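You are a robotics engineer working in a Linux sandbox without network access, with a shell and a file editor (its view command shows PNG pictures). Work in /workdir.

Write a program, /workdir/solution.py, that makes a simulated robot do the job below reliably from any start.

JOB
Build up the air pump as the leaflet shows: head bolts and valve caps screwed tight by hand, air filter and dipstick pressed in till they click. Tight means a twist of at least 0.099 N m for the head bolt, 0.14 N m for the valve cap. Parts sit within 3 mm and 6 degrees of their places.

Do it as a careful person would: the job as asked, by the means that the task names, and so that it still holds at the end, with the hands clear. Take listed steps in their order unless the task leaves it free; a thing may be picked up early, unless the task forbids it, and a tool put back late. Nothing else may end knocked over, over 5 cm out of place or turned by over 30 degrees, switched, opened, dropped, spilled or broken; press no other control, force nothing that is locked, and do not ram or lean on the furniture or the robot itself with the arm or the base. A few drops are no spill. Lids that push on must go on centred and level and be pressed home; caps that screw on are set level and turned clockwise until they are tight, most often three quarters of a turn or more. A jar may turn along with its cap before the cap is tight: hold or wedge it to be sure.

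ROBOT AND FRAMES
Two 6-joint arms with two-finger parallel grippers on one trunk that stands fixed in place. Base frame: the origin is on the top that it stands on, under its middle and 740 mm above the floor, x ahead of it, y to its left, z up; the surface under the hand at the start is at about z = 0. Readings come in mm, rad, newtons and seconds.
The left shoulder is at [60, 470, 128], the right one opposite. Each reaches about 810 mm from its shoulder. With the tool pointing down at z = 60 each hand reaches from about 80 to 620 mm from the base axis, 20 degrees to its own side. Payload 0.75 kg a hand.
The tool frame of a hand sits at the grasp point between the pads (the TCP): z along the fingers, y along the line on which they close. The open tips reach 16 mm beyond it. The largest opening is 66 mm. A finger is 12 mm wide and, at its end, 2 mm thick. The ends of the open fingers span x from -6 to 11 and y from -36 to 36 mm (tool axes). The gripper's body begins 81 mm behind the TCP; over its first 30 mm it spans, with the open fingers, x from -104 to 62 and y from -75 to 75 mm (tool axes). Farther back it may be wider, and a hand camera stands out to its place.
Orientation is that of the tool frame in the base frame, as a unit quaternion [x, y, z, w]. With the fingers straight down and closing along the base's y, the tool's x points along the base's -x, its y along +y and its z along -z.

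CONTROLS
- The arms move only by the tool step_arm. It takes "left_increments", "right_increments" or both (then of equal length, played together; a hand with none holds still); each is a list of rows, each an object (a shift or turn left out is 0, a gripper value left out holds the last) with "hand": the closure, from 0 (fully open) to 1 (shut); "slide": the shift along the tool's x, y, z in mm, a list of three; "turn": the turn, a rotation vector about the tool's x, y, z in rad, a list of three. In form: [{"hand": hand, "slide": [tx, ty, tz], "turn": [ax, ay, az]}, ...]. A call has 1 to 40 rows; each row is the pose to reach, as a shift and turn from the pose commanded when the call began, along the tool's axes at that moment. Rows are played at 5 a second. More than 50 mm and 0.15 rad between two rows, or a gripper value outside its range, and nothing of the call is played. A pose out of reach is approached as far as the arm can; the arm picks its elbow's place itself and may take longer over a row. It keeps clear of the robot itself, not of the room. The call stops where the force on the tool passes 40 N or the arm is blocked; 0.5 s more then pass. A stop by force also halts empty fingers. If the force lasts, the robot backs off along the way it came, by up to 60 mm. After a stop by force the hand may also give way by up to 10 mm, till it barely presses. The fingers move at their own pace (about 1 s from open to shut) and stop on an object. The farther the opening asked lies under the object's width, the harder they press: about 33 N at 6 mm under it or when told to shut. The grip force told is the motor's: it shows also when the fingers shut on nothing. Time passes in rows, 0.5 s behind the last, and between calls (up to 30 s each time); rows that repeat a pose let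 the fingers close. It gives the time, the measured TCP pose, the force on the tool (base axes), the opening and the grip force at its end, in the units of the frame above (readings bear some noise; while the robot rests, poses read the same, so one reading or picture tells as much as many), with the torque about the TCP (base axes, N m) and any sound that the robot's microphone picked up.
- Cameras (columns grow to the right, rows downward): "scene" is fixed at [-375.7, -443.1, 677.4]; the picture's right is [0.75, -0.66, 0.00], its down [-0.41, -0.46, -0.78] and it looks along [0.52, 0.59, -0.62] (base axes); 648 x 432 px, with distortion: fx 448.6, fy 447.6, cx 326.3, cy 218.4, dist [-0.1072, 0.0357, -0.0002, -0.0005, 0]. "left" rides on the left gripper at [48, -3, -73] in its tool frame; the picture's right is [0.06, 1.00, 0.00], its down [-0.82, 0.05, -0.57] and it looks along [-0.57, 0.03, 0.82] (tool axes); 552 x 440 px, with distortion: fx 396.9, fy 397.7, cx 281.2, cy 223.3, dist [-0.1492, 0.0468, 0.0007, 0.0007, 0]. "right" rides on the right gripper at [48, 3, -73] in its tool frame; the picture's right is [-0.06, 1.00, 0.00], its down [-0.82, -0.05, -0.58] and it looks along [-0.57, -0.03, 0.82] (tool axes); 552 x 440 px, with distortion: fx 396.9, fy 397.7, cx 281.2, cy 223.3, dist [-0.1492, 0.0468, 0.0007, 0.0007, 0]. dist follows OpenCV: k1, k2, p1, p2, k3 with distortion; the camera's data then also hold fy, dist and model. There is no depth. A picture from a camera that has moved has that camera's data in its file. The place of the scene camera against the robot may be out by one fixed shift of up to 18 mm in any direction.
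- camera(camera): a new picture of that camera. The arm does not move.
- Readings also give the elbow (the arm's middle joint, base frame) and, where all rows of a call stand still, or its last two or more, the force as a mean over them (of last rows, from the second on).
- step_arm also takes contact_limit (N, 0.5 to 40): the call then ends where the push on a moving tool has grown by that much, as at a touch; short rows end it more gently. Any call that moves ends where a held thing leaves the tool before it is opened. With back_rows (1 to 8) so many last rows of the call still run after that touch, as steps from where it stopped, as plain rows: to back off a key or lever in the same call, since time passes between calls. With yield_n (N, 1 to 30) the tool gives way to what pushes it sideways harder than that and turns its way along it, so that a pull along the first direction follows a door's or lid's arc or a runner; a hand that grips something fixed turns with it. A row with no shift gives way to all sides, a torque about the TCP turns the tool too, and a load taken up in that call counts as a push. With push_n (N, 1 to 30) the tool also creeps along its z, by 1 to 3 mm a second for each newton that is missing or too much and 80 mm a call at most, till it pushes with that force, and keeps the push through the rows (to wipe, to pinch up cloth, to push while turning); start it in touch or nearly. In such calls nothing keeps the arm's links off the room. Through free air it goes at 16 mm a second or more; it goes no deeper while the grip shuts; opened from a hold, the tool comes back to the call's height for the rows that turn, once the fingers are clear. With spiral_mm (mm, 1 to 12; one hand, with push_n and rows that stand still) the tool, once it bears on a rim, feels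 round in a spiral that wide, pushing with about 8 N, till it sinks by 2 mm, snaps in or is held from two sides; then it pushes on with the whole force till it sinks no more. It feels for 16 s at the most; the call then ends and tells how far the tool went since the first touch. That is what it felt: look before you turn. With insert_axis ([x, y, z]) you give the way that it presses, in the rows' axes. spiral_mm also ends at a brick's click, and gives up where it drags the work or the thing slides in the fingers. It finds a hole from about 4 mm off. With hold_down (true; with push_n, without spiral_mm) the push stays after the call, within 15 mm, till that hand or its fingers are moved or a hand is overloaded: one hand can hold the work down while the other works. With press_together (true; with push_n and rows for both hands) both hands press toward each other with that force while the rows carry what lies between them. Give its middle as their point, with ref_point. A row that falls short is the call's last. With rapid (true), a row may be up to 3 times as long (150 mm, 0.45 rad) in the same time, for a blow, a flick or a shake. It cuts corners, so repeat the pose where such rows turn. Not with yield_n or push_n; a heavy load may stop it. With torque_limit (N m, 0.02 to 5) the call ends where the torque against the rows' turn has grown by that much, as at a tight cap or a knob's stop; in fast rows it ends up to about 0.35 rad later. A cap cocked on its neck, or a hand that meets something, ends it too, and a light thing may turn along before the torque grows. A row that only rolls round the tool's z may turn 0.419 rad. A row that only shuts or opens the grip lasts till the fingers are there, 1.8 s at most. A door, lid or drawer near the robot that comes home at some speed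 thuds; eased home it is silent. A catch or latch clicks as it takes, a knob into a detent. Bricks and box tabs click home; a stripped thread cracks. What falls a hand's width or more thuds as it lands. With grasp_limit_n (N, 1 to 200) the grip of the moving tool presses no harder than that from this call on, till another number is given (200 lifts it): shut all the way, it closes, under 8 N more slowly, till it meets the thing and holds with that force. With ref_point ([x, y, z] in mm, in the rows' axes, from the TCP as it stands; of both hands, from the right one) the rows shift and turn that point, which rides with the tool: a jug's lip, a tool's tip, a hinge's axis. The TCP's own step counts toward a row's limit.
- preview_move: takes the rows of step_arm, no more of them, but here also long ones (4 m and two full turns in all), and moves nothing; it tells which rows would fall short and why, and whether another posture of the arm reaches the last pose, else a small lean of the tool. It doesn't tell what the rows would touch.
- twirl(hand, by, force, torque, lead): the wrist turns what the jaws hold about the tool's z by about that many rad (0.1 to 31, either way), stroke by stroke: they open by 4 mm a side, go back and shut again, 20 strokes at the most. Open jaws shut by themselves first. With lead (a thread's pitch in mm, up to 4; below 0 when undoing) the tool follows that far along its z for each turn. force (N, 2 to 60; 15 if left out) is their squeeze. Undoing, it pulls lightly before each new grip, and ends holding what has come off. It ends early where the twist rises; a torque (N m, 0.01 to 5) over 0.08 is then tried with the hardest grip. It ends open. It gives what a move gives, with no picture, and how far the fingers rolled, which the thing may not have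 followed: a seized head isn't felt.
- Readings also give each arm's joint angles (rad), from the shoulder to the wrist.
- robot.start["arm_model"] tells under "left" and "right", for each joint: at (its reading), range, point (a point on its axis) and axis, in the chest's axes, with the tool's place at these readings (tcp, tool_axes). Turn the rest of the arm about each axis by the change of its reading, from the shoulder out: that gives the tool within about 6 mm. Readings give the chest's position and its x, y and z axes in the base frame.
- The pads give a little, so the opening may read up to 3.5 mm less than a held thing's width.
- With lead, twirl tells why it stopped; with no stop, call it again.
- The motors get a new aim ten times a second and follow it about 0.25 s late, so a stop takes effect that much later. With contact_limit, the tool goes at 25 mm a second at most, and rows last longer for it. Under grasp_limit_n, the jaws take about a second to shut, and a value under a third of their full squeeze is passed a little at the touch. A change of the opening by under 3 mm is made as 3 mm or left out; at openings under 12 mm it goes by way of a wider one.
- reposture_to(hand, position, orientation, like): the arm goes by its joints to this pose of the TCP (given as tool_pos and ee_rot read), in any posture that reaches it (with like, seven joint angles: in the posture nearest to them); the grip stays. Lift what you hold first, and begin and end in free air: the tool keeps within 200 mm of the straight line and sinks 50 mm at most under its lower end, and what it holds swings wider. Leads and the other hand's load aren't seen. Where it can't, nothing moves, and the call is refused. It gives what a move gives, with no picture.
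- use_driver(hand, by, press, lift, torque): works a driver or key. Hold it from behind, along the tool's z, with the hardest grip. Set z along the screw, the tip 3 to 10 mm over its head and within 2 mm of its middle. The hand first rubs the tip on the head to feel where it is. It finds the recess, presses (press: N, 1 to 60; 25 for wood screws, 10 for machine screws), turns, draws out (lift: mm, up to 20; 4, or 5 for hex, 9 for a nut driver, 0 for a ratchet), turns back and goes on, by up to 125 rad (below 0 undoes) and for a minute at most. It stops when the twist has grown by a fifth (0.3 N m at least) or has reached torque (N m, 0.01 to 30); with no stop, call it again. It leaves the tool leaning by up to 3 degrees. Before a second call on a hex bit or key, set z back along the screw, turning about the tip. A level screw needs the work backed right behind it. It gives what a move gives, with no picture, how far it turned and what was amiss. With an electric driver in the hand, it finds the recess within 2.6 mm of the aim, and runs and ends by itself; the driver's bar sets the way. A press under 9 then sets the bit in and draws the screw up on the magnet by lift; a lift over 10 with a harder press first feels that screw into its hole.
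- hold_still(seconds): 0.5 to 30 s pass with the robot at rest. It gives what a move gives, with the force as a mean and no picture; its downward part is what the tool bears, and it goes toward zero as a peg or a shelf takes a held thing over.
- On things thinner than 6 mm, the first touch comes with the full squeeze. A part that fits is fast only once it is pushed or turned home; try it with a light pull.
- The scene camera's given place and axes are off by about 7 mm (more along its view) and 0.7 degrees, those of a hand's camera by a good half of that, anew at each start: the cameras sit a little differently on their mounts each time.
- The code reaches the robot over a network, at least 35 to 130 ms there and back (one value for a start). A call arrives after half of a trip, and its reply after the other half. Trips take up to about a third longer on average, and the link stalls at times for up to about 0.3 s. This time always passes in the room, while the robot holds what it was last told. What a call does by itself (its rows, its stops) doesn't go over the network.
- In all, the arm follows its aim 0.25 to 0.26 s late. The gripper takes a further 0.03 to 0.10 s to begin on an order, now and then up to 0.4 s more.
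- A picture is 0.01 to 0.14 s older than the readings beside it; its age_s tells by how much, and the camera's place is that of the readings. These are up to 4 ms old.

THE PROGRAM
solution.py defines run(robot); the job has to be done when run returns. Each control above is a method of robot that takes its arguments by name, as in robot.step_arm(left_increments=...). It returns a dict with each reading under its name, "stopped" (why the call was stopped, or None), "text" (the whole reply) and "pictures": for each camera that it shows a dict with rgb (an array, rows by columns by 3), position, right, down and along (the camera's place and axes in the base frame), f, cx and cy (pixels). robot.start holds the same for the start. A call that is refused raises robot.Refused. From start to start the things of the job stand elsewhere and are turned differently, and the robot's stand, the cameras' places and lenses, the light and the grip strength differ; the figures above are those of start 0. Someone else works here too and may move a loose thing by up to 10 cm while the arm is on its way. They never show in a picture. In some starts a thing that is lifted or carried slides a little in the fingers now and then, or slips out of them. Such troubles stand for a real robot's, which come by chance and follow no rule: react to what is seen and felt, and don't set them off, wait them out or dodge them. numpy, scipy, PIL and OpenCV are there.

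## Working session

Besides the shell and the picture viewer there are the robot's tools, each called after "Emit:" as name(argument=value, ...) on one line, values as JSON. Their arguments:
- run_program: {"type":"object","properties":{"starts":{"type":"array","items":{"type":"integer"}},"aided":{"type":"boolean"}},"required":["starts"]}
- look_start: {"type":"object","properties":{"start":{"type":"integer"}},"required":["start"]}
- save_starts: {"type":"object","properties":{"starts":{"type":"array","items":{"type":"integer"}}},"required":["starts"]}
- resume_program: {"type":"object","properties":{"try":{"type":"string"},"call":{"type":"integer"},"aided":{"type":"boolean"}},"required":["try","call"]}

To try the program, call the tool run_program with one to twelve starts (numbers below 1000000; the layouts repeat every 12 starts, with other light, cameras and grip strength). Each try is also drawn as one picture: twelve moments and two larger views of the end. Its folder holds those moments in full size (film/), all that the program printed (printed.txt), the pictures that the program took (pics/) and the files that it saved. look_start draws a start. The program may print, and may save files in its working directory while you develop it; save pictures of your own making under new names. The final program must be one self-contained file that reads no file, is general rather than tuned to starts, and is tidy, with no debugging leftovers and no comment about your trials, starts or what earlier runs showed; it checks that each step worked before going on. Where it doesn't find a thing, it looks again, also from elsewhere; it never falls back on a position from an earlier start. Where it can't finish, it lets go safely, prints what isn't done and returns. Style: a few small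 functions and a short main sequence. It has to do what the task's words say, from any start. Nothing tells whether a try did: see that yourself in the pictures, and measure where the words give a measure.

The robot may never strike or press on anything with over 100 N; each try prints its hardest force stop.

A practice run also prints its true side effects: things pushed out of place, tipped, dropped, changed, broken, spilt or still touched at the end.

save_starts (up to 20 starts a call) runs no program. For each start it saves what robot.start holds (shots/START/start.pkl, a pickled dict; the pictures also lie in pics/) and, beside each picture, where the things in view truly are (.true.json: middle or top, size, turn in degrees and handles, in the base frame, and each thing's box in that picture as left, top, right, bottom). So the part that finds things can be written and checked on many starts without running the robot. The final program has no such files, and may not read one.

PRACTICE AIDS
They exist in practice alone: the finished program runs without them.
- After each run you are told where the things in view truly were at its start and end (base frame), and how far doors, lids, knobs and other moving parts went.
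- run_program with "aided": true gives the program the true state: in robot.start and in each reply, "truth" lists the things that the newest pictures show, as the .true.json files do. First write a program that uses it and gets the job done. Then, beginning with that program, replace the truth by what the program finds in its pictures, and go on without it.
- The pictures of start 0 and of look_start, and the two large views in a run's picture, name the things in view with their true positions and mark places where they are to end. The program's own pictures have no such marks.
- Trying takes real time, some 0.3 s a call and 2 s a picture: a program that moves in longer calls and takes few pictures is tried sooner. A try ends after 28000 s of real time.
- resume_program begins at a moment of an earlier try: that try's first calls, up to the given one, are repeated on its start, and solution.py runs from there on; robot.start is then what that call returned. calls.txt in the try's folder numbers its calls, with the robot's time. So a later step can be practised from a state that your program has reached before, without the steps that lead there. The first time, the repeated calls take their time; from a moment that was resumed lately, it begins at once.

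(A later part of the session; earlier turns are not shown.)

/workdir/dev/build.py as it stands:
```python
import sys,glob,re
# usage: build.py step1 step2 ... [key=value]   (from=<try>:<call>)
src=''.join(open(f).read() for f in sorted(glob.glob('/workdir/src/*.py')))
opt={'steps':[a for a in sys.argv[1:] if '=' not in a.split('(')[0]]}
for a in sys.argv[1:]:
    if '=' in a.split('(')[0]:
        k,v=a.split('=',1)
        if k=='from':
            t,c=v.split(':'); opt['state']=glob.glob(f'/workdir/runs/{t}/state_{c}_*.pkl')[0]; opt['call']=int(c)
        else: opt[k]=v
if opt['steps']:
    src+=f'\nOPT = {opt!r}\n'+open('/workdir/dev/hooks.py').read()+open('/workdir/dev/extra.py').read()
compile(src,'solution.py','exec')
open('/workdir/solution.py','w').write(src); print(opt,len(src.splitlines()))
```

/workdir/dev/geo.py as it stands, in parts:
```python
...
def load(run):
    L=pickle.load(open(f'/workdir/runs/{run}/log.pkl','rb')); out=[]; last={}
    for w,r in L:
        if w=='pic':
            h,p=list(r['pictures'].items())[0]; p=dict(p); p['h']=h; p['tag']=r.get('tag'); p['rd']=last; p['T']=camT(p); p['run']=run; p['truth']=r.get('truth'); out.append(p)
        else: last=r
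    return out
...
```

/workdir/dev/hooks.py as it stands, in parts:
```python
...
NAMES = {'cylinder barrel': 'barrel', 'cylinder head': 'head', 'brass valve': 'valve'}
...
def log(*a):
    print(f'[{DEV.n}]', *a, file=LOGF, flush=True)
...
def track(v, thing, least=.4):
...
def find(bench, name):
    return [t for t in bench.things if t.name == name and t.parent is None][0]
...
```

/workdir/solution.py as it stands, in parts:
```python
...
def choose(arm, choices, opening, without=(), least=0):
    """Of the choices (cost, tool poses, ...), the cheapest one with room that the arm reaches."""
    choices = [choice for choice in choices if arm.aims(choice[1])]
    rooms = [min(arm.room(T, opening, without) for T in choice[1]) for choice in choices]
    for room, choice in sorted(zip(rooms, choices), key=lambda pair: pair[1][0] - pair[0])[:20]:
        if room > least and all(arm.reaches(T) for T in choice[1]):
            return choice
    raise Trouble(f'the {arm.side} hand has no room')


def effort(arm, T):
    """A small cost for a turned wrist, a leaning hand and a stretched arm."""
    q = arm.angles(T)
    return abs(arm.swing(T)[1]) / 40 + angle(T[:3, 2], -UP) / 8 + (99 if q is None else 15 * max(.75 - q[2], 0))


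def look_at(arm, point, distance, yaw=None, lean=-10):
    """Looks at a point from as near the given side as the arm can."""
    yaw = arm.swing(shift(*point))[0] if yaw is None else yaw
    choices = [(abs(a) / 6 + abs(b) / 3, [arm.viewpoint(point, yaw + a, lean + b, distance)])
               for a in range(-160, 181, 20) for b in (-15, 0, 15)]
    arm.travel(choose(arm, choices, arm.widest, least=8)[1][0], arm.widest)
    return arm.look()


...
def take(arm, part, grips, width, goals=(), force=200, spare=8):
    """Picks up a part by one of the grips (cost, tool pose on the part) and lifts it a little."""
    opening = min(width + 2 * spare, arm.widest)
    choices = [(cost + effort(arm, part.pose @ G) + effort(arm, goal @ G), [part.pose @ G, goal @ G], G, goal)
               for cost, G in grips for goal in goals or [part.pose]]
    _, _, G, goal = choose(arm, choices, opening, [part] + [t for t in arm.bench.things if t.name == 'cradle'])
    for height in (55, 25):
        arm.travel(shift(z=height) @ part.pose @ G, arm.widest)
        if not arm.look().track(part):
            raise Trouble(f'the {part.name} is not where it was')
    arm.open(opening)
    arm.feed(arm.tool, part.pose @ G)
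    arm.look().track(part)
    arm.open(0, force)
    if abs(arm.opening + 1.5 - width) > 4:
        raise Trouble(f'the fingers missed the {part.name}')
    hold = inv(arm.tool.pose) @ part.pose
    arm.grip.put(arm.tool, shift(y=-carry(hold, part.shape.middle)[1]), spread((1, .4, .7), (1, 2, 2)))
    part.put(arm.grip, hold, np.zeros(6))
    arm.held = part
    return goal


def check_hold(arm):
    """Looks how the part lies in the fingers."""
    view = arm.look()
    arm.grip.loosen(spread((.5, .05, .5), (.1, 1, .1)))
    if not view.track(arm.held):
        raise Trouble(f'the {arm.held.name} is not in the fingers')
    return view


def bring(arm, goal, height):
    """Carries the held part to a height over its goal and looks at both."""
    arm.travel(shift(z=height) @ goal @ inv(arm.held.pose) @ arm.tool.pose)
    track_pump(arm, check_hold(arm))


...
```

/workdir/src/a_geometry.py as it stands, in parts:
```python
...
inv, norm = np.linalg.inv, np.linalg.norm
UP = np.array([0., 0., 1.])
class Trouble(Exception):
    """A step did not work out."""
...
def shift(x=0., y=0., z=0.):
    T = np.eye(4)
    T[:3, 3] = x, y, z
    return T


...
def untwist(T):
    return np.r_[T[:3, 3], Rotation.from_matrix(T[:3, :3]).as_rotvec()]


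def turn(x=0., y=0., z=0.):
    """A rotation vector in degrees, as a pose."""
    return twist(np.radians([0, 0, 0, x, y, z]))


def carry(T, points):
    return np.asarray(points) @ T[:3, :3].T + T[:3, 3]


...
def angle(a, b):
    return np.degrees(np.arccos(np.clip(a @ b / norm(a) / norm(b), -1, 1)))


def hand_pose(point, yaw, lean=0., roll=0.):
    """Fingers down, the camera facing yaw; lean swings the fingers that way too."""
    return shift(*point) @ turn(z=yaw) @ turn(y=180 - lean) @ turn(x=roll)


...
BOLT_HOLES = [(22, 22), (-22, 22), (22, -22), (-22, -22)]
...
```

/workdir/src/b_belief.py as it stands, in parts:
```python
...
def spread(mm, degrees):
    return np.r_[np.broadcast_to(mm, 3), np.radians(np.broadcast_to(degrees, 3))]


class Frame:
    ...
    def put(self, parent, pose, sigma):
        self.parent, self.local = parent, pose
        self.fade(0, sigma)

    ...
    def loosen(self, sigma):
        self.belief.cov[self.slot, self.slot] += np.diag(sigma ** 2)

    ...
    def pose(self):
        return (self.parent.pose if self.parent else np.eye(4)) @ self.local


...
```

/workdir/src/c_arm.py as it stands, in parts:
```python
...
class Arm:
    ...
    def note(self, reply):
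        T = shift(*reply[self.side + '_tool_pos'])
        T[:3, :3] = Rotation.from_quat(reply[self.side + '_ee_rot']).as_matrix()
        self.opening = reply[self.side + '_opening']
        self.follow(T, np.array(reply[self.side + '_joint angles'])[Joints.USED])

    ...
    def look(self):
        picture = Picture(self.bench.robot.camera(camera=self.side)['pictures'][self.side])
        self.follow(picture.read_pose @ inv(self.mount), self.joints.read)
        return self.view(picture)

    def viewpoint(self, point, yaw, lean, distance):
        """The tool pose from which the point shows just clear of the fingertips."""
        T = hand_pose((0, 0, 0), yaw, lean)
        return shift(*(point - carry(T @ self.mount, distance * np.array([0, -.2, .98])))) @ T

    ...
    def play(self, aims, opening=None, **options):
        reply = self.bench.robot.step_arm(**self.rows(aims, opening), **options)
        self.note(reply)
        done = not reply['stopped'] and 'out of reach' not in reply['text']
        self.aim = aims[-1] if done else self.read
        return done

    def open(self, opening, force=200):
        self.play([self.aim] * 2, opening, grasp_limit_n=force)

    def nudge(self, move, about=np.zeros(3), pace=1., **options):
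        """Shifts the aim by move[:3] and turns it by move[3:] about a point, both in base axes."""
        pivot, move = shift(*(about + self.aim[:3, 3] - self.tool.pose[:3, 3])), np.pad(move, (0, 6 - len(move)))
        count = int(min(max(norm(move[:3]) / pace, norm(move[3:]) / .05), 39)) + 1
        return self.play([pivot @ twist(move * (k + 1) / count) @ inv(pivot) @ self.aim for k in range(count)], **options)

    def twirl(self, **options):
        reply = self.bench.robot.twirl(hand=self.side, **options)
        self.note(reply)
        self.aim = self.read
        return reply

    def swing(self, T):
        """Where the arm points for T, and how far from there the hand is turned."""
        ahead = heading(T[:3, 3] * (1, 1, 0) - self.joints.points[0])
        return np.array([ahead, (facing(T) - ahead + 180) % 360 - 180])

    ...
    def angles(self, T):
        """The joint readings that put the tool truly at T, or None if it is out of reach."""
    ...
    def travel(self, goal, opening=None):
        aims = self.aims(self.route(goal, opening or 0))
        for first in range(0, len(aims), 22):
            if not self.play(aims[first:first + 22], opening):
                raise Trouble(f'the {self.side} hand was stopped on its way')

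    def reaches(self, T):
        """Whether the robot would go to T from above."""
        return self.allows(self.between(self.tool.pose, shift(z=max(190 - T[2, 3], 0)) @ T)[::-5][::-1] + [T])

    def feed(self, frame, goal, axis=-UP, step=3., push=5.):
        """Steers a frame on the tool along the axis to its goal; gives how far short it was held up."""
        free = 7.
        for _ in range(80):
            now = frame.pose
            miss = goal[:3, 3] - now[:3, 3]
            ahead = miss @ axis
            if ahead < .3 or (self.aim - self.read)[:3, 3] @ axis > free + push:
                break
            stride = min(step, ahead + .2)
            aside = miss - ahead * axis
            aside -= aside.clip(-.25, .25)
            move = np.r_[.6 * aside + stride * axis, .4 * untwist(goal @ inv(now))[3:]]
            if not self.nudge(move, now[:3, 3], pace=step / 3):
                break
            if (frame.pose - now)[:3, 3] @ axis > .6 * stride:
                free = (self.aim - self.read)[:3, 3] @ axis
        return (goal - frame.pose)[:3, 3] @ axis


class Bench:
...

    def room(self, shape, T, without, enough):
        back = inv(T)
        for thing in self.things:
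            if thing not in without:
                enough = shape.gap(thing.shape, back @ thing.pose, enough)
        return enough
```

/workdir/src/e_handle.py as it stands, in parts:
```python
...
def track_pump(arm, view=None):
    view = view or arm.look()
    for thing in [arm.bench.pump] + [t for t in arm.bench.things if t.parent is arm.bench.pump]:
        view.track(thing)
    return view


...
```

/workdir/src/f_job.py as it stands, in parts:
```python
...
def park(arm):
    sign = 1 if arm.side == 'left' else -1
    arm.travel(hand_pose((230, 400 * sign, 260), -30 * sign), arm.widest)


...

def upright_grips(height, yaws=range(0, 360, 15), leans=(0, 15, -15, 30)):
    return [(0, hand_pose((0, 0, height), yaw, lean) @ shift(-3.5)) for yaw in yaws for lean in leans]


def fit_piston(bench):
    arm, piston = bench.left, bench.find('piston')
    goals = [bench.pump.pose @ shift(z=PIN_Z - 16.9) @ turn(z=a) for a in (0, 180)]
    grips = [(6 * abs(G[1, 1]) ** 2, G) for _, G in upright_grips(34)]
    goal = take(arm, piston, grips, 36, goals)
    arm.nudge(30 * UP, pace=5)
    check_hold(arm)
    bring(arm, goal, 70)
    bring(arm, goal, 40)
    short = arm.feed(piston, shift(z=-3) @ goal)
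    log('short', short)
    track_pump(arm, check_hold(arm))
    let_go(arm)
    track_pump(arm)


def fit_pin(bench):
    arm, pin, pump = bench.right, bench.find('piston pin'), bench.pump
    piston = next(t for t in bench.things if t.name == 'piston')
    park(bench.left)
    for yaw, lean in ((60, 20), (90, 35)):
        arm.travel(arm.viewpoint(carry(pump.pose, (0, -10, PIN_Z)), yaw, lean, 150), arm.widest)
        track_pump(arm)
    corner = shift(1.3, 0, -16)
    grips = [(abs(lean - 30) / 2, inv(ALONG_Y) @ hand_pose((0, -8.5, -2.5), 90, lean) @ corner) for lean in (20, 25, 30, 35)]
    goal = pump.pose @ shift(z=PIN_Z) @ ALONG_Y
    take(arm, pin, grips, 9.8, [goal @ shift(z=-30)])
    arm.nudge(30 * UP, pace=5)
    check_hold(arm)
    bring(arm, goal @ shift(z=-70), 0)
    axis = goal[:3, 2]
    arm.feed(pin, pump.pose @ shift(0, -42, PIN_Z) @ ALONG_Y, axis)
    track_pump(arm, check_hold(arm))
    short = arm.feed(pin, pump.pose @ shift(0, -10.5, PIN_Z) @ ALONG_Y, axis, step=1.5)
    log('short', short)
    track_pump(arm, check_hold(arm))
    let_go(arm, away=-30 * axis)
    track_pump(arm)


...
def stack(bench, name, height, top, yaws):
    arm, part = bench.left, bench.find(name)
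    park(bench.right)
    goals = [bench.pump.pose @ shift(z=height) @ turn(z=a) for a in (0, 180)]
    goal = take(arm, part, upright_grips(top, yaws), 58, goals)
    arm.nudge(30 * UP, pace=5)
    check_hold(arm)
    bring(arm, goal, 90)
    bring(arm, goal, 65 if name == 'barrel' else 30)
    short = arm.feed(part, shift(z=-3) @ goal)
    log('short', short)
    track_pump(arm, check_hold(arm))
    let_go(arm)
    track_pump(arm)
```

View /workdir/start0/pics/000_scene.png

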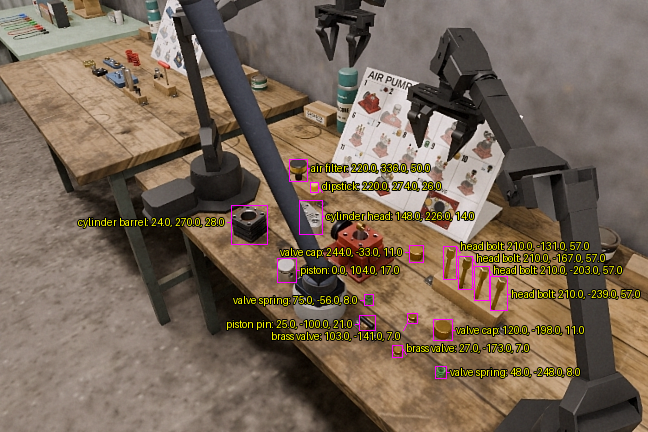

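```bash
cd /workdir; tail -22 runs/016_start0/calls.txt | cut -c1-200; ls -la --time-style=full-iso runs/005_start*/calls.txt runs/005_start*/printed.txt runs/003_start*/calls.txt; grep checkpoint runs/013_start0/log.txt runs/008_start0/log.txt; python - <<'E'
import pickle
s=pickle.load(open('shots/0/start.pkl','rb'))
print(s['arm_model']['left']['range'], s['arm_model']['left']['at'])
E
```

```text
409 535.4 s step_arm
410 536.8 s step_arm
411 538.1 s step_arm
412 539.5 s step_arm
413 540.9 s step_arm
414 542.1 s step_arm
415 587.9 s twirl
416 588.7 s step_arm
417 588.8 s camera
418 618.0 s twirl
419 618.8 s step_arm
420 618.9 s camera
421 646.1 s twirl
422 646.9 s step_arm
423 647.0 s camera
424 680.1 s twirl
425 680.9 s step_arm
426 680.9 s camera
427 707.5 s twirl
428 708.3 s step_arm
429 708.4 s camera
430 710.4 s step_arm
-rw-r--r-- 1 agent agent 10092 1970-01-01 00:00:00.000000000 +0000 runs/003_start0/calls.txt
-rw-r--r-- 1 agent agent 10097 1970-01-01 00:00:00.000000000 +0000 runs/003_start1/calls.txt
-rw-r--r-- 1 agent agent 10091 1970-01-01 00:00:00.000000000 +0000 runs/003_start2/calls.txt
-rw-r--r-- 1 agent agent   294 1970-01-01 00:00:00.000000000 +0000 runs/005_start0/calls.txt
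-rw-r--r-- 1 agent agent     0 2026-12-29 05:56:33.042326916 +0000 runs/005_start0/printed.txt
-rw-r--r-- 1 agent agent   291 1970-01-01 00:00:00.000000000 +0000 runs/005_start3/calls.txt
-rw-r--r-- 1 agent agent     0 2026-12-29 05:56:33.766931553 +0000 runs/005_start3/printed.txt
-rw-r--r-- 1 agent agent   291 1970-01-01 00:00:00.000000000 +0000 runs/005_start5/calls.txt
-rw-r--r-- 1 agent agent     0 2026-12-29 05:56:33.463464608 +0000 runs/005_start5/printed.txt
-rw-r--r-- 1 agent agent   294 1970-01-01 00:00:00.000000000 +0000 runs/005_start8/calls.txt
-rw-r--r-- 1 agent agent     0 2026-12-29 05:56:33.605532172 +0000 runs/005_start8/printed.txt
runs/013_start0/log.txt:[176] === checkpoint fit_pin 61s cpu 4
runs/013_start0/log.txt:[207] === checkpoint push_pin 85s cpu 4
runs/013_start0/log.txt:[267] === checkpoint stack 161s cpu 7
runs/013_start0/log.txt:[319] === checkpoint stack 221s cpu 9
runs/008_start0/log.txt:[56] === checkpoint dev_setup 72s cpu 6
runs/008_start0/log.txt:[104] === checkpoint fit_piston 132s cpu 9
[[-3.05433, 3.05433], [-1.81514, 1.22173], [0.0, 0.0], [0.03491, 3.10669], [-3.05433, 3.05433], [-1.8326, 2.19911], [-3.05433, 3.05433]] [0.64699, -0.07069, 0.0, 1.2699, 0.0014, 1.9539, 0.6463]
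```

```bash
cd /workdir; ls v | head -80; ls runs/016_start0 runs/016_start0/film; for r in 008 013; do tail -1 runs/${r}_start0/calls.txt | cut -c1-100; done
```

```text
a.png
b.png
c.png
left.png
right.png
s.png
sc0.png
sc1.png
sc2.png
runs/016_start0:
calls.txt
film
film.png
log.txt
looks.pkl
ov
pics
printed.txt
solution.py
state_395_try_bolt.pkl
state_430_try_twirl.pkl

runs/016_start0/film:
00_409s.png
01_431s.png
02_454s.png
03_454s.png
04_481s.png
05_507s.png
06_534s.png
07_588s.png
08_619s.png
09_619s.png
10_680s.png
11_710s.png
104 152.2 s camera
319 409.0 s camera
```

```bash
cd /workdir; sed -n 1,200p runs/016_start0/log.txt | grep -v track | cut -c1-150 | sed -n 4,62p
```

```text
[329] r 22 tcp [  37.57 -137.51  167.21] z [11.95 -4.81] yaw -21.0 lag [ 0.01 -2.15  3.65] F [0.50 6.60 1.50] w 65.5 0.1
[330] r 12 tcp [  54.37 -179.59  154.59] z [  7.26 -12.24] yaw -60.1 lag [ 0.24 -1.43  3.32] F [1.40 4.80 0.10] w 65.5 0.1
[333] r 3 tcp [  55.43 -179.44  133.94] z [  7.34 -11.24] yaw -60.0 lag [ 0.80 -0.40 -5.68] F [-0.10  0.10  2.90] w 65.5 0.0
[335] r 2 tcp [  55.14 -179.72  132.51] z [  7.24 -11.33] yaw -59.9 lag [ 1.00 -0.20 -4.28] F [0.00 0.80 2.30] w 25.6 0.1
[336] r 4 tcp [  55.84 -179.22  128.47] z [  7.18 -11.68] yaw -59.9 lag [ 0.82 -0.70 -3.28] F [ 0.10 -1.80  0.50] w 25.6 0.0
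[337] r 4 tcp [  56.35 -178.92  126.97] z [  7.18 -11.68] yaw -59.9 lag [ 0.41 -1.11 -4.78] F [-0.40  0.90  2.40] w 25.6 0.2
[338] r 4 tcp [  56.56 -178.81  124.58] z [  7.26 -11.57] yaw -59.7 lag [ 0.21 -1.49 -5.38] F [0.00 1.00 1.80] w 25.6 0.0
[339] r 4 tcp [  57.37 -179.40  122.06] z [  7.10 -11.86] yaw -59.7 lag [-0.62 -1.24 -5.88] F [0.10 1.10 2.10] w 25.6 0.1
[340] r 4 tcp [  57.17 -179.40  119.16] z [  7.12 -11.86] yaw -59.6 lag [-0.95 -1.24 -5.98] F [0.50 1.20 2.20] w 25.6 0.0
[341] r 4 tcp [  56.76 -180.79  115.24] z [  6.99 -12.06] yaw -59.7 lag [-0.95  0.16 -5.08] F [0.10 0.40 2.50] w 25.6 0.0
[342] r 4 tcp [  56.96 -179.98  113.15] z [  7.04 -11.96] yaw -59.7 lag [-1.30 -0.10 -5.98] F [0.30 0.30 2.10] w 25.6 0.0
[343] r 4 tcp [  56.97 -179.38  110.06] z [  7.03 -11.99] yaw -59.9 lag [-1.59 -0.65 -5.88] F [0.50 0.70 2.80] w 25.6 0.1
[344] r 4 tcp [  56.77 -179.96  106.17] z [  6.94 -11.94] yaw -59.9 lag [-1.67 -0.05 -4.98] F [1.20 1.10 2.20] w 25.6 0.1
[345] r 4 tcp [  56.78 -179.46  104.37] z [  6.94 -11.94] yaw -60.0 lag [-1.84 -0.51 -6.18] F [0.00 0.70 1.80] w 25.6 0.1
[346] r 4 tcp [  56.68 -179.56  100.27] z [  6.94 -11.94] yaw -60.0 lag [-1.91 -0.41 -5.08] F [0.90 1.40 1.60] w 25.6 0.0
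[348] r 2 tcp [  56.38 -180.24   98.97] z [  6.80 -12.28] yaw -60.0 lag [-1.71  0.09 -3.68] F [-0.60 -2.10  1.00] w 12.0 33.1
[349] r 4 head bolt [  55.28 -180.75    5.47] z [0.12 0.18] yaw 0.5 lag [-1.31  0.79 -0.98] F [ 0.10 -2.40 -2.70] w 12.0 32.7
[350] r 4 head bolt [  55.04 -181.04    5.76] z [0.20 0.29] yaw 0.7 lag [-1.12  1.16  1.72] F [ 0.10 -0.30 -1.20] w 12.0 33.3
[351] r 4 head bolt [  55.33 -181.74    7.73] z [0.21 0.54] yaw 0.6 lag [-1.26  1.78  2.72] F [-0.10 -0.50 -3.80] w 12.0 33.0
[352] r 4 head bolt [  55.06 -181.69    9.13] z [0.25 0.64] yaw 0.4 lag [-1.06  2.09  4.32] F [-0.30 -0.50 -3.50] w 12.0 33.7
[353] r 4 head bolt [  55.06 -181.69    9.63] z [0.25 0.64] yaw 0.4 lag [-0.97  2.48  6.82] F [ 0.30  0.40 -4.10] w 12.0 33.2
[354] r 4 head bolt [  54.81 -181.68   11.94] z [0.35 0.58] yaw 0.4 lag [-0.77  2.96  7.52] F [-0.10  0.40 -3.30] w 12.0 32.9
[355] r 4 head bolt [  55.01 -180.84   16.18] z [0.23 0.13] yaw 0.7 lag [-0.62  3.29  6.32] F [ 0.60  0.70 -2.50] w 12.0 33.4
[356] r 4 head bolt [  55.03 -180.51   17.56] z [0.22 0.29] yaw 0.8 lag [-0.47  3.07  7.92] F [-0.50 -0.50 -3.50] w 12.0 33.2
[357] r 4 head bolt [  55.62 -179.90   21.49] z [ 0.11 -0.08] yaw 0.6 lag [-0.72  3.08  7.02] F [-0.20  1.50 -4.00] w 12.0 32.8
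[358] r 4 head bolt [  55.60 -180.05   24.77] z [0.06 0.07] yaw 0.5 lag [-0.62  2.99  6.72] F [ 0.50  0.20 -3.90] w 12.0 33.2
[359] r 4 head bolt [  55.86 -180.19   27.34] z [0.03 0.21] yaw 0.4 lag [-0.82  2.89  7.12] F [ 0.30  0.30 -2.70] w 12.0 33.0
[360] r 4 head bolt [  55.89 -179.98   30.24] z [0.01 0.21] yaw 0.3 lag [-0.82  2.69  7.22] F [ 0.60 -0.30 -3.30] w 12.0 33.1
[361] r 4 head bolt [  55.99 -179.33   33.48] z [-0.05 -0.13] yaw 0.6 lag [-0.82  2.59  7.02] F [ 0.20  0.80 -2.50] w 12.0 32.7
[362] r 4 head bolt [  55.97 -179.15   35.68] z [-0.09 -0.24] yaw 0.6 lag [-0.72  2.59  7.82] F [-0.10  0.30 -3.60] w 12.0 32.6
[363] r 2 head bolt [  55.97 -179.35   37.58] z [-0.09 -0.24] yaw 0.7 lag [-0.72  2.79  7.62] F [ 0.50  0.10 -4.30] w 12.0 32.9
[368] r 22 head bolt [ 46.49 -79.32 133.73] z [-0.43  0.36] yaw 73.2 lag [-0.66  4.09 -1.13] F [-1.00 -5.50 -3.00] w 12.0 32.7
[369] r 16 head bolt [ 36.74  19.53 146.52] z [-0.77  0.08] yaw 139.8 lag [ 0.66  1.65 -1.56] F [-2.30 -8.50 -4.20] w 12.0 32.6
[371] r 15 head bolt [ 31.19  20.99 143.01] z [-0.43  0.66] yaw 140.1 lag [-3.06  0.72  0.25] F [0.90 3.90 2.40] w 12.0 33.3
[372] r 10 head bolt [ 24.56  21.81 130.70] z [-0.03  1.38] yaw 139.9 lag [-2.69 -1.56 10.56] F [ 2.10 11.20  4.50] w 12.0 32.6
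[374] r 4 head bolt [ 22.61  22.05 126.91] z [-0.07  0.88] yaw 139.8 lag [-2.43 -1.50 10.49] F [ 2.40 11.00  2.80] w 12.0 32.7
[375] r 4 head bolt [ 21.35  21.21 122.52] z [-0.06  0.55] yaw 139.7 lag [-1.86 -0.94 10.90] F [ 2.70 10.20  2.40] w 12.0 32.9
[376] r 4 head bolt [ 21.47  21.51 118.74] z [-0.20  0.32] yaw 139.9 lag [-1.84 -1.18 10.71] F [ 2.30 10.00  2.20] w 12.0 33.0
[377] r 4 head bolt [ 20.79  21.17 115.16] z [-0.03  0.30] yaw 139.9 lag [-1.44 -0.97 10.31] F [ 3.10 10.20  2.80] w 12.0 32.6
[378] r 4 head bolt [ 20.91  21.64 111.57] z [-0.04  0.14] yaw 139.9 lag [-1.40 -1.35  9.91] F [1.80 9.90 3.00] w 12.0 33.8
[379] r 4 head bolt [ 20.64  21.69 106.60] z [-0.06 -0.18] yaw 139.8 lag [-1.04 -0.96 10.91] F [ 1.90 10.10  2.40] w 12.0 32.7
[380] r 4 head bolt [ 20.74  21.81 102.50] z [-0.06 -0.18] yaw 139.8 lag [-0.90 -0.98 11.01] F [1.70 9.70 2.50] w 12.0 32.8
[381] r 4 head bolt [ 21.05  21.27 100.29] z [-0.18 -0.08] yaw 140.1 lag [-0.83 -0.58  9.21] F [ 1.50 10.40  2.30] w 12.0 33.0
[382] r 4 head bolt [20.88 21.50 96.19] z [-0.19 -0.09] yaw 140.2 lag [-0.56 -0.70  9.31] F [1.30 9.90 2.20] w 12.0 32.8
[383] r 4 head bolt [20.98 21.42 92.79] z [-0.19 -0.09] yaw 140.1 lag [-0.47 -0.52  8.71] F [1.10 9.70 1.70] w 12.0 32.8
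[384] r 4 head bolt [21.84 21.71 90.06] z [-0.29 -0.08] yaw 139.7 lag [-1.06 -0.74  7.41] F [1.00 7.00 2.10] w 12.0 33.1
[385] r 4 head bolt [21.51 21.14 84.54] z [-0.26  0.10] yaw 139.7 lag [-0.80 -0.44  8.91] F [1.60 7.80 0.60] w 12.0 32.7
[386] r 4 head bolt [21.60 21.06 81.45] z [-0.30  0.10] yaw 140.0 lag [-0.76 -0.38  8.01] F [1.40 7.20 1.60] w 12.0 32.6
[387] r 4 head bolt [21.74 21.00 77.25] z [-0.32  0.09] yaw 140.0 lag [-0.79 -0.31  8.21] F [1.50 8.70 1.30] w 12.0 32.6
[388] r 4 head bolt [21.18 22.02 72.68] z [-0.26 -0.16] yaw 140.0 lag [-0.25 -0.89  8.81] F [2.00 8.10 0.60] w 12.0 32.7
[389] r 4 head bolt [20.89 21.73 68.28] z [-0.25 -0.16] yaw 139.9 lag [ 0.09 -0.73  9.21] F [1.50 8.40 1.60] w 12.0 33.0
[390] r 4 head bolt [20.97 21.35 63.48] z [-0.17 -0.09] yaw 139.9 lag [ 0.10 -0.39 10.01] F [1.70 8.70 1.40] w 12.0 33.0
[391] r 4 head bolt [20.89 21.14 62.98] z [-0.18 -0.08] yaw 140.0 lag [ 0.31 -0.11  6.51] F [ 0.00  3.10 -1.80] w 12.0 33.1
[392] r 4 head bolt [21.54 21.70 62.50] z [-0.20 -0.24] yaw 140.0 lag [-0.14 -0.34  3.01] F [1.40 5.60 0.80] w 12.0 32.9
[392] short 17.951138219070415
[393] r 2 tcp [ 21.29  22.14 155.64] z [ 2.97 14.50] yaw 79.6 lag [-0.14 -0.34  3.41] F [-0.70  0.20  0.40] w 23.9 0.1
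[394] r 6 tcp [ 20.75  20.13 197.71] z [ 2.88 14.37] yaw 79.9 lag [0.16 1.46 6.31] F [-0.10 -3.20 -3.30] w 23.9 0.0
[395] [{'name': 'head bolt', 'centre': [177.0, 72.0, 106.0], 'size': [13.0, 15.0, 104.0], 'yaw': 46.0, 'tilt': 0, 'foot_top_z': [54.0, 158.0]}]
[395] === checkpoint try_bolt 119s cpu 4
```

```bash
cd /workdir; cat > dev/extra.py <<'E'
def roll(arm, degrees, step=23., opening=None, **o):
    n = int(abs(degrees) / step) + 1
    ok = arm.play([arm.aim @ turn(z=degrees * (k + 1) / n) for k in range(n)], opening, **o)
    log('    roll', round(degrees), ok, 'q', np.degrees(arm.joints.read[5]).round(1), 'lag deg', np.degrees(untwist(inv(arm.read) @ arm.aim)[3:]), 'M', DEV.rep[arm.side + '_moment'], 't', DEV.rep['clock'])
    return ok
def try_tight(bench):
    arm, bolt = bench.left, bench.last
    top = carry(bolt.pose, (0, 0, 104))
    ahead = arm.swing(shift(*top))[0]
    arm.travel(hand_pose(top + 30 * UP, ahead + 155), 30); track_pump(arm)
    arm.feed(arm.tool, hand_pose(top + 3 * UP, ahead + 155))
    for k in range(4):
        arm.open(0, 12)
        ok = roll(arm, 310, torque_limit=.08)
        if not ok: break
        arm.open(24)
        roll(arm, -310)
        arm.nudge(-1.3 * UP)
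        bolt.loosen(spread((.1, .1, 2), (.1, .1, 30)))
        arm.look().track(bolt); log([(o['centre'], o['yaw']) for o in DEV.newtruth if o['name'] == 'head bolt' and o['centre'][2] > 70])
    arm.open(24)
    roll(arm, np.degrees(arm.joints.read[5]) - 90)
    arm.open(0, 200)
    for k in range(22):
        roll(arm, 3)
    arm.open(24)
    arm.look().track(bolt); log([(o['centre'], o['yaw']) for o in DEV.newtruth if o['name'] == 'head bolt' and o['centre'][2] > 70])
    arm.nudge(45 * UP, pace=8)
E
python - <<'E'
import re
s=open('/workdir/src/c_arm.py').read()
s=s.replace("""        free = 7.
        for _ in range(80):""","""        for _ in range(80):""").replace("> free + push:","> 7 + push:").replace("""            if (frame.pose - now)[:3, 3] @ axis > .6 * stride:
                free = (self.aim - self.read)[:3, 3] @ axis
""","")
open('/workdir/src/c_arm.py','w').write(s)
E
python dev/build.py try_tight from=016_start0:430
```

```text
{'steps': ['try_tight'], 'state': '/workdir/runs/016_start0/state_430_try_twirl.pkl', 'call': 430} 1069
```

Emit:
resume_program(try="016_start0", call=430, aided=true)

```text
start 0: the program ran to its end; ended at 783 s after 54 calls; force stops 0; side effects: none; picture: runs/017_start0/film.png
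truly, at the start (base frame, mm): piston middle [0.0, 104.0, 17.0], turned -96.0 degrees; piston pin middle [25.0, -100.0, 21.0], turned 1.0 degrees; cylinder barrel middle [24.0, 270.0, 28.0], turned -77.0 degrees; cylinder head middle [148.0, 226.0, 14.0], turned -98.0 degrees; brass valve middle [27.0, -173.0, 7.0], turned -67.0 degrees; valve spring middle [75.0, -56.0, 8.0], turned -68.0 degrees; brass valve middle [103.0, -141.0, 7.0], turned -115.0 degrees; valve spring middle [48.0, -248.0, 8.0], turned -115.0 degrees; head bolt middle [210.0, -131.0, 57.0], turned -90.0 degrees; head bolt middle [210.0, -167.0, 57.0], turned -90.0 degrees; head bolt middle [210.0, -203.0, 57.0], turned -90.0 degrees; head bolt middle [210.0, -239.0, 57.0], turned -90.0 degrees; valve cap middle [244.0, -33.0, 11.0], turned -55.0 degrees; valve cap middle [120.0, -198.0, 11.0], turned -68.0 degrees; air filter middle [220.0, 336.0, 50.0], turned -90.0 degrees; dipstick middle [220.0, 274.0, 26.0], turned -90.0 degrees
truly, at the end (base frame, mm): cylinder barrel middle [155.0, 50.0, 86.0], turned -90.0 degrees; cylinder head middle [155.0, 50.0, 122.0], turned -90.0 degrees; brass valve middle [27.0, -173.0, 7.0], turned -67.0 degrees; valve spring middle [75.0, -56.0, 8.0], turned -68.0 degrees; brass valve middle [103.0, -141.0, 7.0], turned -115.0 degrees; valve spring middle [48.0, -248.0, 8.0], turned -115.0 degrees; head bolt middle [177.0, 72.0, 98.0], turned 30.0 degrees; head bolt middle [210.0, -167.0, 57.0], turned -90.0 degrees; head bolt middle [210.0, -203.0, 57.0], turned -90.0 degrees; head bolt middle [210.0, -239.0, 57.0], turned -90.0 degrees; valve cap middle [244.0, -33.0, 11.0], turned -55.0 degrees; valve cap middle [120.0, -198.0, 11.0], turned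 -68.0 degrees; air filter middle [220.0, 336.0, 50.0], turned -90.0 degrees; dipstick middle [220.0, 274.0, 26.0], turned -90.0 degrees; crankcase middle [147.0, 51.0, 46.0], turned -90.0 degrees; leaflet middle [430.0, 133.0, 133.0], turned -85.0 degrees
checkpoint try_tight 484
```

```bash
cd /workdir; cut -c1-200 runs/017_start0/log.txt | grep -v '^\[[0-9]*\] l [14] ' | tail -70
```

```text
[430] === step try_tight
[432] l 22 tcp [ 21.08  21.71 187.31] z [-1.84  1.53] yaw -146.4 lag [0.64 0.75 3.16] F [ 1.20 -5.00  1.40] w 30.2 0.2
[433] l 22 tcp [ 22.27  22.14 183.87] z [0.11 0.08] yaw -1.7 lag [-0.40  0.19  2.81] F [ 1.00 -4.80  1.60] w 30.2 0.1
[434] l 22 tcp [ 21.36  23.02 183.79] z [-0.15  0.30] yaw 80.1 lag [ 0.60 -0.76  0.74] F [-0.70  2.20 -0.40] w 30.2 0.1
[435] l 2 tcp [ 21.36  23.02 183.89] z [-0.16  0.30] yaw 80.5 lag [ 0.60 -0.76  0.63] F [-0.20  1.00 -1.00] w 30.2 0.2
[436]   track head 0.68 moved [0.55 0.34 0.12] at [ -0.37  -0.67 108.08] r[-0.01 -0.07  0.03]
[436]   track head bolt 0.74 moved [-0.15 -0.29 -0.30] at [21.83 21.70 47.25] r[ -0.04   0.27 145.30]
[448] l 3 tcp [ 21.95  22.27 154.06] z [0.08 0.22] yaw 81.5 lag [-0.10 -0.00 -5.64] F [ 0.00 -0.90  1.40] w 30.2 0.1
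[449] l 2 tcp [ 22.48  22.55 151.57] z [0.08 0.06] yaw 81.5 lag [-0.60 -0.30 -3.14] F [ 0.10 -3.20  4.30] w 12.5 9.5
[450] l 14 tcp [ 22.13  22.43 150.84] z [-0.04  0.27] yaw 132.2 lag [-0.00 -0.10 -2.34] F [ 0.70 -1.00  3.50] w 12.5 10.4
[450]     roll 310 True q -152.6 lag deg [ 0.14 -0.25  0.72] M [-0.1, 0.05, 0.03] t 749.5
[451] l 2 tcp [ 22.03  22.55 150.73] z [0.07 0.22] yaw 131.8 lag [ 0.10 -0.20 -2.24] F [ 0.70 -1.30  1.00] w 24.5 0.0
[452] l 14 tcp [ 22.12  23.24 150.41] z [0.05 0.48] yaw 80.9 lag [-0.00 -0.90 -1.94] F [-0.20  0.80  0.80] w 24.5 0.1
[452]     roll -310 True q 156.3 lag deg [-0.17 -0.04 -0.51] M [0.02, 0.05, 0.01] t 754.1
[453] l 2 tcp [ 22.12  23.34 150.31] z [0.04 0.48] yaw 81.2 lag [-0.00 -1.00 -3.14] F [ 1.10 -0.70  0.90] w 24.5 0.1
[454]   track head bolt 0.86 moved [ 0.46 -0.14 -0.98] at [21.91 21.65 46.30] r[ -0.06   0.33 132.90]
[454] [([177.0, 72.0, 98.0], 103.0)]
[455] l 2 tcp [ 22.47  23.38 150.34] z [0.04 0.50] yaw 81.3 lag [-0.70 -1.00 -3.14] F [-0.60  2.80  0.20] w 12.7 9.6
[456] TEXT step_arm {'torque_limit': 0.08} left joints allow a turn about the tool's z of: [4.538, -1.571] | stopped in row 5 (left hand): the torque grew by the amount asked; the commanded pose is no
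[456] l 14 tcp [ 25.03  22.35 149.83] z [0.17 0.01] yaw 9.1 lag [0.00 0.00 0.00] F [-0.90  0.50 -0.40] w 13.1 8.3
[456]     roll 310 False q 84.0 lag deg [ 0.00 -0.00 -0.00] M [-0.12, 0.02, 0.04] t 758.7
[457] l 2 tcp [ 25.02  22.45 149.82] z [0.15 0.15] yaw 9.9 lag [ 0.00 -0.10  0.00] F [ 0.90 -1.40  0.80] w 23.9 0.0
[458]     roll -5 True q 89.6 lag deg [0.14 0.09 0.35] M [-0.12, 0.0, 0.02] t 760.7
[459] l 2 tcp [ 24.91  22.65 149.81] z [0.21 0.18] yaw 14.6 lag [ 0.10 -0.30  0.00] F [-0.90  1.20  1.10] w 12.0 33.1
[460]     roll 3 True q 88.3 lag deg [-0.01  0.08  2.08] M [0.13, 0.05, 0.22] t 762.7
[461]     roll 3 True q 85.4 lag deg [ 0.04 -0.01  2.20] M [0.06, -0.1, 0.21] t 763.5
[462]     roll 3 True q 82.4 lag deg [ 0.08 -0.10  2.32] M [0.06, -0.08, 0.3] t 764.3
[463]     roll 3 True q 79.9 lag deg [0.00 0.04 2.69] M [0.16, 0.08, 0.29] t 765.1
[464]     roll 3 True q 77.3 lag deg [ 0.05 -0.05  3.16] M [-0.18, 0.01, 0.35] t 765.8
[465]     roll 3 True q 74.5 lag deg [-0.03 -0.13  3.41] M [0.13, -0.07, 0.34] t 766.6
[466]     roll 3 True q 71.3 lag deg [-0.10  0.03  3.20] M [-0.28, -0.08, 0.36] t 767.4
[467]     roll 3 True q 68.2 lag deg [-0.07 -0.05  3.11] M [0.09, -0.03, 0.35] t 768.2
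[468]     roll 3 True q 65.5 lag deg [-0.15 -0.12  3.46] M [-0.06, 0.03, 0.34] t 768.9
[469]     roll 3 True q 62.0 lag deg [-0.12 -0.07  2.89] M [-0.14, -0.01, 0.26] t 769.7
[470]     roll 3 True q 58.8 lag deg [-0.20 -0.01  2.66] M [-0.12, -0.01, 0.28] t 770.5
[471]     roll 3 True q 55.9 lag deg [-0.05 -0.11  2.76] M [-0.15, 0.01, 0.27] t 771.3
[472]     roll 3 True q 52.4 lag deg [-0.12 -0.03  2.25] M [-0.17, -0.02, 0.22] t 772.0
[473]     roll 3 True q 49.4 lag deg [-0.07  0.01  2.08] M [-0.21, 0.0, 0.23] t 772.8
[474]     roll 3 True q 46.6 lag deg [-0.04 -0.07  2.27] M [-0.18, 0.01, 0.22] t 773.6
[475]     roll 3 True q 42.9 lag deg [-0.10  0.02  1.57] M [-0.11, -0.03, 0.14] t 774.4
[476]     roll 3 True q 40.2 lag deg [-0.00  0.17  1.71] M [-0.01, 0.14, 0.16] t 775.2
[477]     roll 3 True q 36.5 lag deg [-0.02  0.00  1.08] M [-0.06, -0.07, 0.07] t 775.9
[478]     roll 3 True q 33.1 lag deg [-0.21  0.02  0.78] M [-0.09, -0.05, 0.04] t 776.7
[479]     roll 3 True q 30.3 lag deg [0.06 0.23 0.80] M [-0.05, 0.08, 0.03] t 777.5
[480]     roll 3 True q 27.0 lag deg [0.05 0.06 0.56] M [-0.1, -0.07, -0.03] t 778.3
[481]     roll 3 True q 23.8 lag deg [-0.03  0.04  0.38] M [0.04, 0.02, -0.03] t 779.0
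[482] l 2 tcp [ 23.83  20.95 149.84] z [ 0.17 -0.02] yaw -51.2 lag [1.20 1.40 0.00] F [ 0.90 -1.70  0.60] w 23.6 0.0
[483]   track head bolt 0.39 moved [0.00 0.00 0.00] at [21.91 21.65 46.30] r[ -0.06   0.33 132.90]
[483] [([177.0, 72.0, 98.0], 30.0)]
[484] l 6 tcp [ 23.38  22.71 185.51] z [-0.12  1.08] yaw -51.3 lag [ 1.50 -0.20  9.30] F [ 0.00 -0.90 -2.90] w 23.6 0.0
[484] === checkpoint try_tight 101s cpu 2
```

```bash
cd /workdir; python - <<'E'
s=open('src/c_arm.py').read()
s=s.replace("""        self.opening = reply[self.side + '_opening']
""","""        self.opening, self.text = reply[self.side + '_opening'], reply.get('text', '')
        self.force, self.moment = np.array(reply[self.side + '_ft_force']), np.array(reply[self.side + '_moment'])
""")
a=s.index("    def twirl("); b=s.index("    def swing(")
s=s[:a]+'''    def roll(self, degrees, **options):
        count = int(abs(degrees) / 23) + 1
        return self.play([self.aim @ turn(z=degrees * (k + 1) / count) for k in range(count)], **options)

'''+s[b:]
open('src/c_arm.py','w').write(s)
E
cat > src/e_handle.py <<'E'


# ---------------------------------------------------------------- handling

def choose(arm, choices, opening, without=(), least=0):
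    """Of the choices (cost, tool poses, ...), the cheapest one with room that the arm reaches."""
    def key(T):
        return (T.round(2) + 0).tobytes()

    poses = {key(T): T for choice in choices for T in choice[1]}
    efforts = {k: effort(arm, T) for k, T in poses.items()}
    rooms = {k: arm.room(T, opening, without) for k, T in poses.items() if efforts[k] < np.inf}
    ranking = []
    for choice in choices:
        keys = [key(T) for T in choice[1]]
        room = min(rooms.get(k, -np.inf) for k in keys)
        if room > least:
            ranking.append((choice[0] + 2 * np.mean([efforts[k] for k in keys]) - room, keys, choice))
    reached = {}
    for _, keys, choice in sorted(ranking, key=lambda entry: entry[0]):
        for k in keys:
            if k not in reached and len(reached) < 60 and all(reached.get(other, True) for other in keys):
                reached[k] = arm.reaches(poses[k])
        if all(reached.get(k) for k in keys):
            return choice
    raise Trouble(f'the {arm.side} hand has no room')


def effort(arm, T):
    """A small cost for a turned wrist, a leaning hand and a stretched arm."""
    q = arm.angles(T)
    return np.inf if q is None else abs(arm.swing(T)[1]) / 40 + angle(T[:3, 2], -UP) / 8 + 15 * max(.75 - q[2], 0)


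def look_at(arm, point, distance, yaw=None, lean=-10):
    """Looks at a point from as near the given side as the arm can."""
    yaw = arm.swing(shift(*point))[0] if yaw is None else yaw
    choices = [(abs(a) / 6 + abs(b) / 3, [arm.viewpoint(point, yaw + a, lean + b, distance)])
               for a in range(-160, 181, 20) for b in (-15, 0, 15)]
    arm.travel(choose(arm, choices, arm.widest, least=8)[1][0], arm.widest)
    return arm.look()


def track_pump(arm, view=None):
    view = view or arm.look()
    for thing in [arm.bench.pump] + [t for t in arm.bench.things if t.parent is arm.bench.pump]:
        view.track(thing)
    return view


def grips_at(height, depth=0, yaws=range(0, 360, 15), leans=(0, 10, -10, 20, 30)):
    """Grips that put a point of the part's axis on the pads, at a depth beyond the TCP."""
    return [(0, hand_pose((0, 0, height), yaw, lean) @ shift(-3.5, 0, -depth)) for yaw in yaws for lean in leans]


def spins(T, step=15):
    return [T @ turn(z=a) for a in range(0, 360, step)]


def take(arm, part, grips, width, goals, rise, force=200, spare=8, without=()):
    """Picks up a part by one of the grips (cost, tool pose on the part); gives the goal that suits it."""
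    opening = min(width + 2 * spare, arm.widest)
    choices = [(cost, [part.pose @ G, shift(z=55) @ part.pose @ G, goal @ G, shift(z=rise) @ goal @ G], G, goal)
               for cost, G in grips for goal in goals]
    _, _, G, goal = choose(arm, choices, opening, [part, *without])
    for height in (55, 25):
        arm.travel(shift(z=height) @ part.pose @ G, arm.widest)
        if not arm.look().track(part):
            raise Trouble(f'the {part.name} is not where it was')
    arm.open(opening)
    arm.feed(arm.tool, part.pose @ G)
    arm.look().track(part)
    arm.open(0, force)
    if abs(arm.opening + 1.5 - width) > 4:
        raise Trouble(f'the fingers missed the {part.name}')
    hold = inv(arm.tool.pose) @ part.pose
    arm.grip.put(arm.tool, shift(y=-carry(hold, part.shape.middle)[1]), spread((1, .4, .7), (1, 2, 2)))
    part.put(arm.grip, hold, np.zeros(6))
    arm.held = part
    return goal


def check_hold(arm):
    """Looks how the part lies in the fingers."""
    view = arm.look()
    arm.grip.loosen(spread((.5, .05, .5), (.1, 1, .1)))
    if not view.track(arm.held):
        raise Trouble(f'the {arm.held.name} is not in the fingers')
    return view


def bring(arm, goal, height):
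    """Carries the held part to a height over its goal and looks at both."""
    arm.travel(shift(z=height) @ goal @ inv(arm.held.pose) @ arm.tool.pose)
    track_pump(arm, check_hold(arm))


def let_go(arm, spare=6, sigma=spread(1, 2), away=50 * UP):
    part, pump = arm.held, arm.bench.pump
    part.put(pump, inv(pump.pose) @ part.pose, sigma)
    arm.held = None
    arm.open(arm.opening + 2 * spare)
    arm.nudge(away, pace=8)
E
python - <<'E'
s=open('/workdir/src/f_job.py').read()
a=s.index("def upright_grips"); b=s.index("def fit_piston")
s=s[:a]+s[b:]
s=s.replace("upright_grips(34)","grips_at(34)").replace("take(arm, piston, grips, 36, goals)","take(arm, piston, grips, 36, goals, 70)")
s=s.replace("take(arm, pin, grips, 9.8, [goal @ shift(z=-30)])","take(arm, pin, grips, 9.8, [goal @ shift(z=-30)], 0, without=bench.all('cradle'))")
s=s.replace("take(arm, part, upright_grips(top, yaws), 58, goals)","take(arm, part, grips_at(top, yaws=yaws), 58, goals, 60)")
open('/workdir/src/f_job.py','w').write(s)
s=open('/workdir/src/c_arm.py').read()
s=s.replace("""    def room(self, shape, T, without, enough):""","""    def all(self, *names):
        return [thing for thing in self.things if thing.name in names]

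    def room(self, shape, T, without, enough):""")
open('/workdir/src/c_arm.py','w').write(s)
E
cat > dev/extra.py <<'E'
def tell(name):
    log('TRUTH', [(o['centre'], o['yaw'], o.get('tilt'), o['foot_top_z']) for o in DEV.newtruth if NAMES.get(o['name'], o['name']) == name and norm(np.array(o['centre'][:2]) - DEV.bench.pump.pose[:2, 3]) < 65])
def insert_bolt(bench, hole):
    arm, bolt, pump, head = bench.right, bench.find('head bolt'), bench.pump, bench.all('head')[0]
    park(bench.left)
    seated = head.pose @ shift(*hole, -62)
    goal = take(arm, bolt, grips_at(95, yaws=range(0, 360, 60), leans=(0, 8, 16, 24)), 13, spins(shift(z=15) @ seated, 20), 82, spare=6)
    arm.feed(arm.tool, shift(z=30) @ arm.tool.pose, UP, step=4, push=15)
    mouth = shift(z=67) @ goal
    bring(arm, shift(np.sign(hole[0]) * 15) @ mouth, 26)
    arm.feed(bolt, shift(z=3) @ mouth)
    track_pump(arm)
    log('short', arm.feed(bolt, shift(z=-15) @ mouth), arm.feed(bolt, shift(z=-5) @ goal, step=8))
    let_go(arm)
    bolt.put(pump, inv(pump.pose) @ shift(z=-7) @ goal, spread((.5, .5, 4), (.3, .3, 10)))
    arm.look().track(bolt); tell('head bolt')
def screw(bench, part, top, depth, width, pitch, torque):
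    arm = bench.left
    park(bench.right)
    ahead = arm.swing(part.pose)[0]
    over = lambda height: hand_pose(carry(part.pose, (0, 0, top + 16 - depth + height)), ahead + 155)
    arm.travel(over(30), width + 12)
    track_pump(arm)
    for stroke in range(12):
        arm.feed(arm.tool, over(0), step=4)
        arm.open(0, 12)
        free = arm.roll(310, torque_limit=.08)
        if not free:
            arm.open(0)
            for _ in range(20):
                arm.roll(1.2); log('moment', arm.moment)
                if arm.moment[2] > torque:
                    break
        tight = arm.moment[2] > torque
        arm.open(width + 10)
        if not tight:
            arm.roll(np.degrees(arm.joints.read[5]) - 157)
        part.local = part.local @ shift(z=-pitch * .86 * free)
        part.loosen(spread((.1, .1, 1), (.1, .1, 30)))
        arm.look().track(part); tell(part.name)
        if tight:
            break
    arm.nudge(45 * UP, pace=8)
def bolts_in(bench):
    for hole in BOLT_HOLES: insert_bolt(bench, hole)
def screw_bolt(bench, k):
    screw(bench, bench.all('head bolt')[k], 104, 13, 14, 1.4, .2)
E
python dev/build.py bolts_in "screw_bolt(bench,0)" "screw_bolt(bench,1)" "screw_bolt(bench,2)" "screw_bolt(bench,3)" from=013_start0:319
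```

```text
{'steps': ['bolts_in', 'screw_bolt(bench,0)', 'screw_bolt(bench,1)', 'screw_bolt(bench,2)', 'screw_bolt(bench,3)'], 'state': '/workdir/runs/013_start0/state_319_stack.pkl', 'call': 319} 1109
```

Emit:
resume_program(try="013_start0", call=319, aided=true)

```text
start 0: the program ran to its end; ended at 618 s after 169 calls; force stops 0; side effects: ac bolt2 is still touched; picture: runs/018_start0/film.png
truly, at the start (base frame, mm): piston middle [0.0, 104.0, 17.0], turned -96.0 degrees; piston pin middle [25.0, -100.0, 21.0], turned 1.0 degrees; cylinder barrel middle [24.0, 270.0, 28.0], turned -77.0 degrees; cylinder head middle [148.0, 226.0, 14.0], turned -98.0 degrees; brass valve middle [27.0, -173.0, 7.0], turned -67.0 degrees; valve spring middle [75.0, -56.0, 8.0], turned -68.0 degrees; brass valve middle [103.0, -141.0, 7.0], turned -115.0 degrees; valve spring middle [48.0, -248.0, 8.0], turned -115.0 degrees; head bolt middle [210.0, -131.0, 57.0], turned -90.0 degrees; head bolt middle [210.0, -167.0, 57.0], turned -90.0 degrees; head bolt middle [210.0, -203.0, 57.0], turned -90.0 degrees; head bolt middle [210.0, -239.0, 57.0], turned -90.0 degrees; valve cap middle [244.0, -33.0, 11.0], turned -55.0 degrees; valve cap middle [120.0, -198.0, 11.0], turned -68.0 degrees; air filter middle [220.0, 336.0, 50.0], turned -90.0 degrees; dipstick middle [220.0, 274.0, 26.0], turned -90.0 degrees
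truly, at the end (base frame, mm): cylinder barrel middle [155.0, 50.0, 86.0], turned -90.0 degrees; cylinder head middle [155.0, 50.0, 122.0], turned -89.0 degrees; brass valve middle [27.0, -173.0, 7.0], turned -67.0 degrees; valve spring middle [75.0, -56.0, 8.0], turned -68.0 degrees; brass valve middle [103.0, -141.0, 7.0], turned -115.0 degrees; valve spring middle [48.0, -248.0, 8.0], turned -115.0 degrees; head bolt middle [177.0, 72.0, 106.0], turned -71.0 degrees; head bolt middle [133.0, 72.0, 106.0], turned 50.0 degrees; head bolt middle [210.0, -202.0, 87.0], turned -89.0 degrees; head bolt middle [210.0, -239.0, 57.0], turned -90.0 degrees; valve cap middle [244.0, -33.0, 11.0], turned -55.0 degrees; valve cap middle [120.0, -198.0, 11.0], turned -68.0 degrees; air filter middle [220.0, 336.0, 50.0], turned -90.0 degrees; dipstick middle [220.0, 274.0, 26.0], turned -90.0 degrees; crankcase middle [147.0, 50.0, 46.0], turned -90.0 degrees; grease tin middle [545.0, -300.0, 30.0], turned -85.0 degrees
le "solution.py", line 694, in travel
    aims = self.aims(self.route(goal, opening or 0))
                     ~~~~~~~~~~^^^^^^^^^^^^^^^^^^^^
  File "solution.py", line 690, in route
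    raise Trouble(f'the {self.side} hand finds no clear way')
<run_path>.Trouble: the right hand finds no clear way
```

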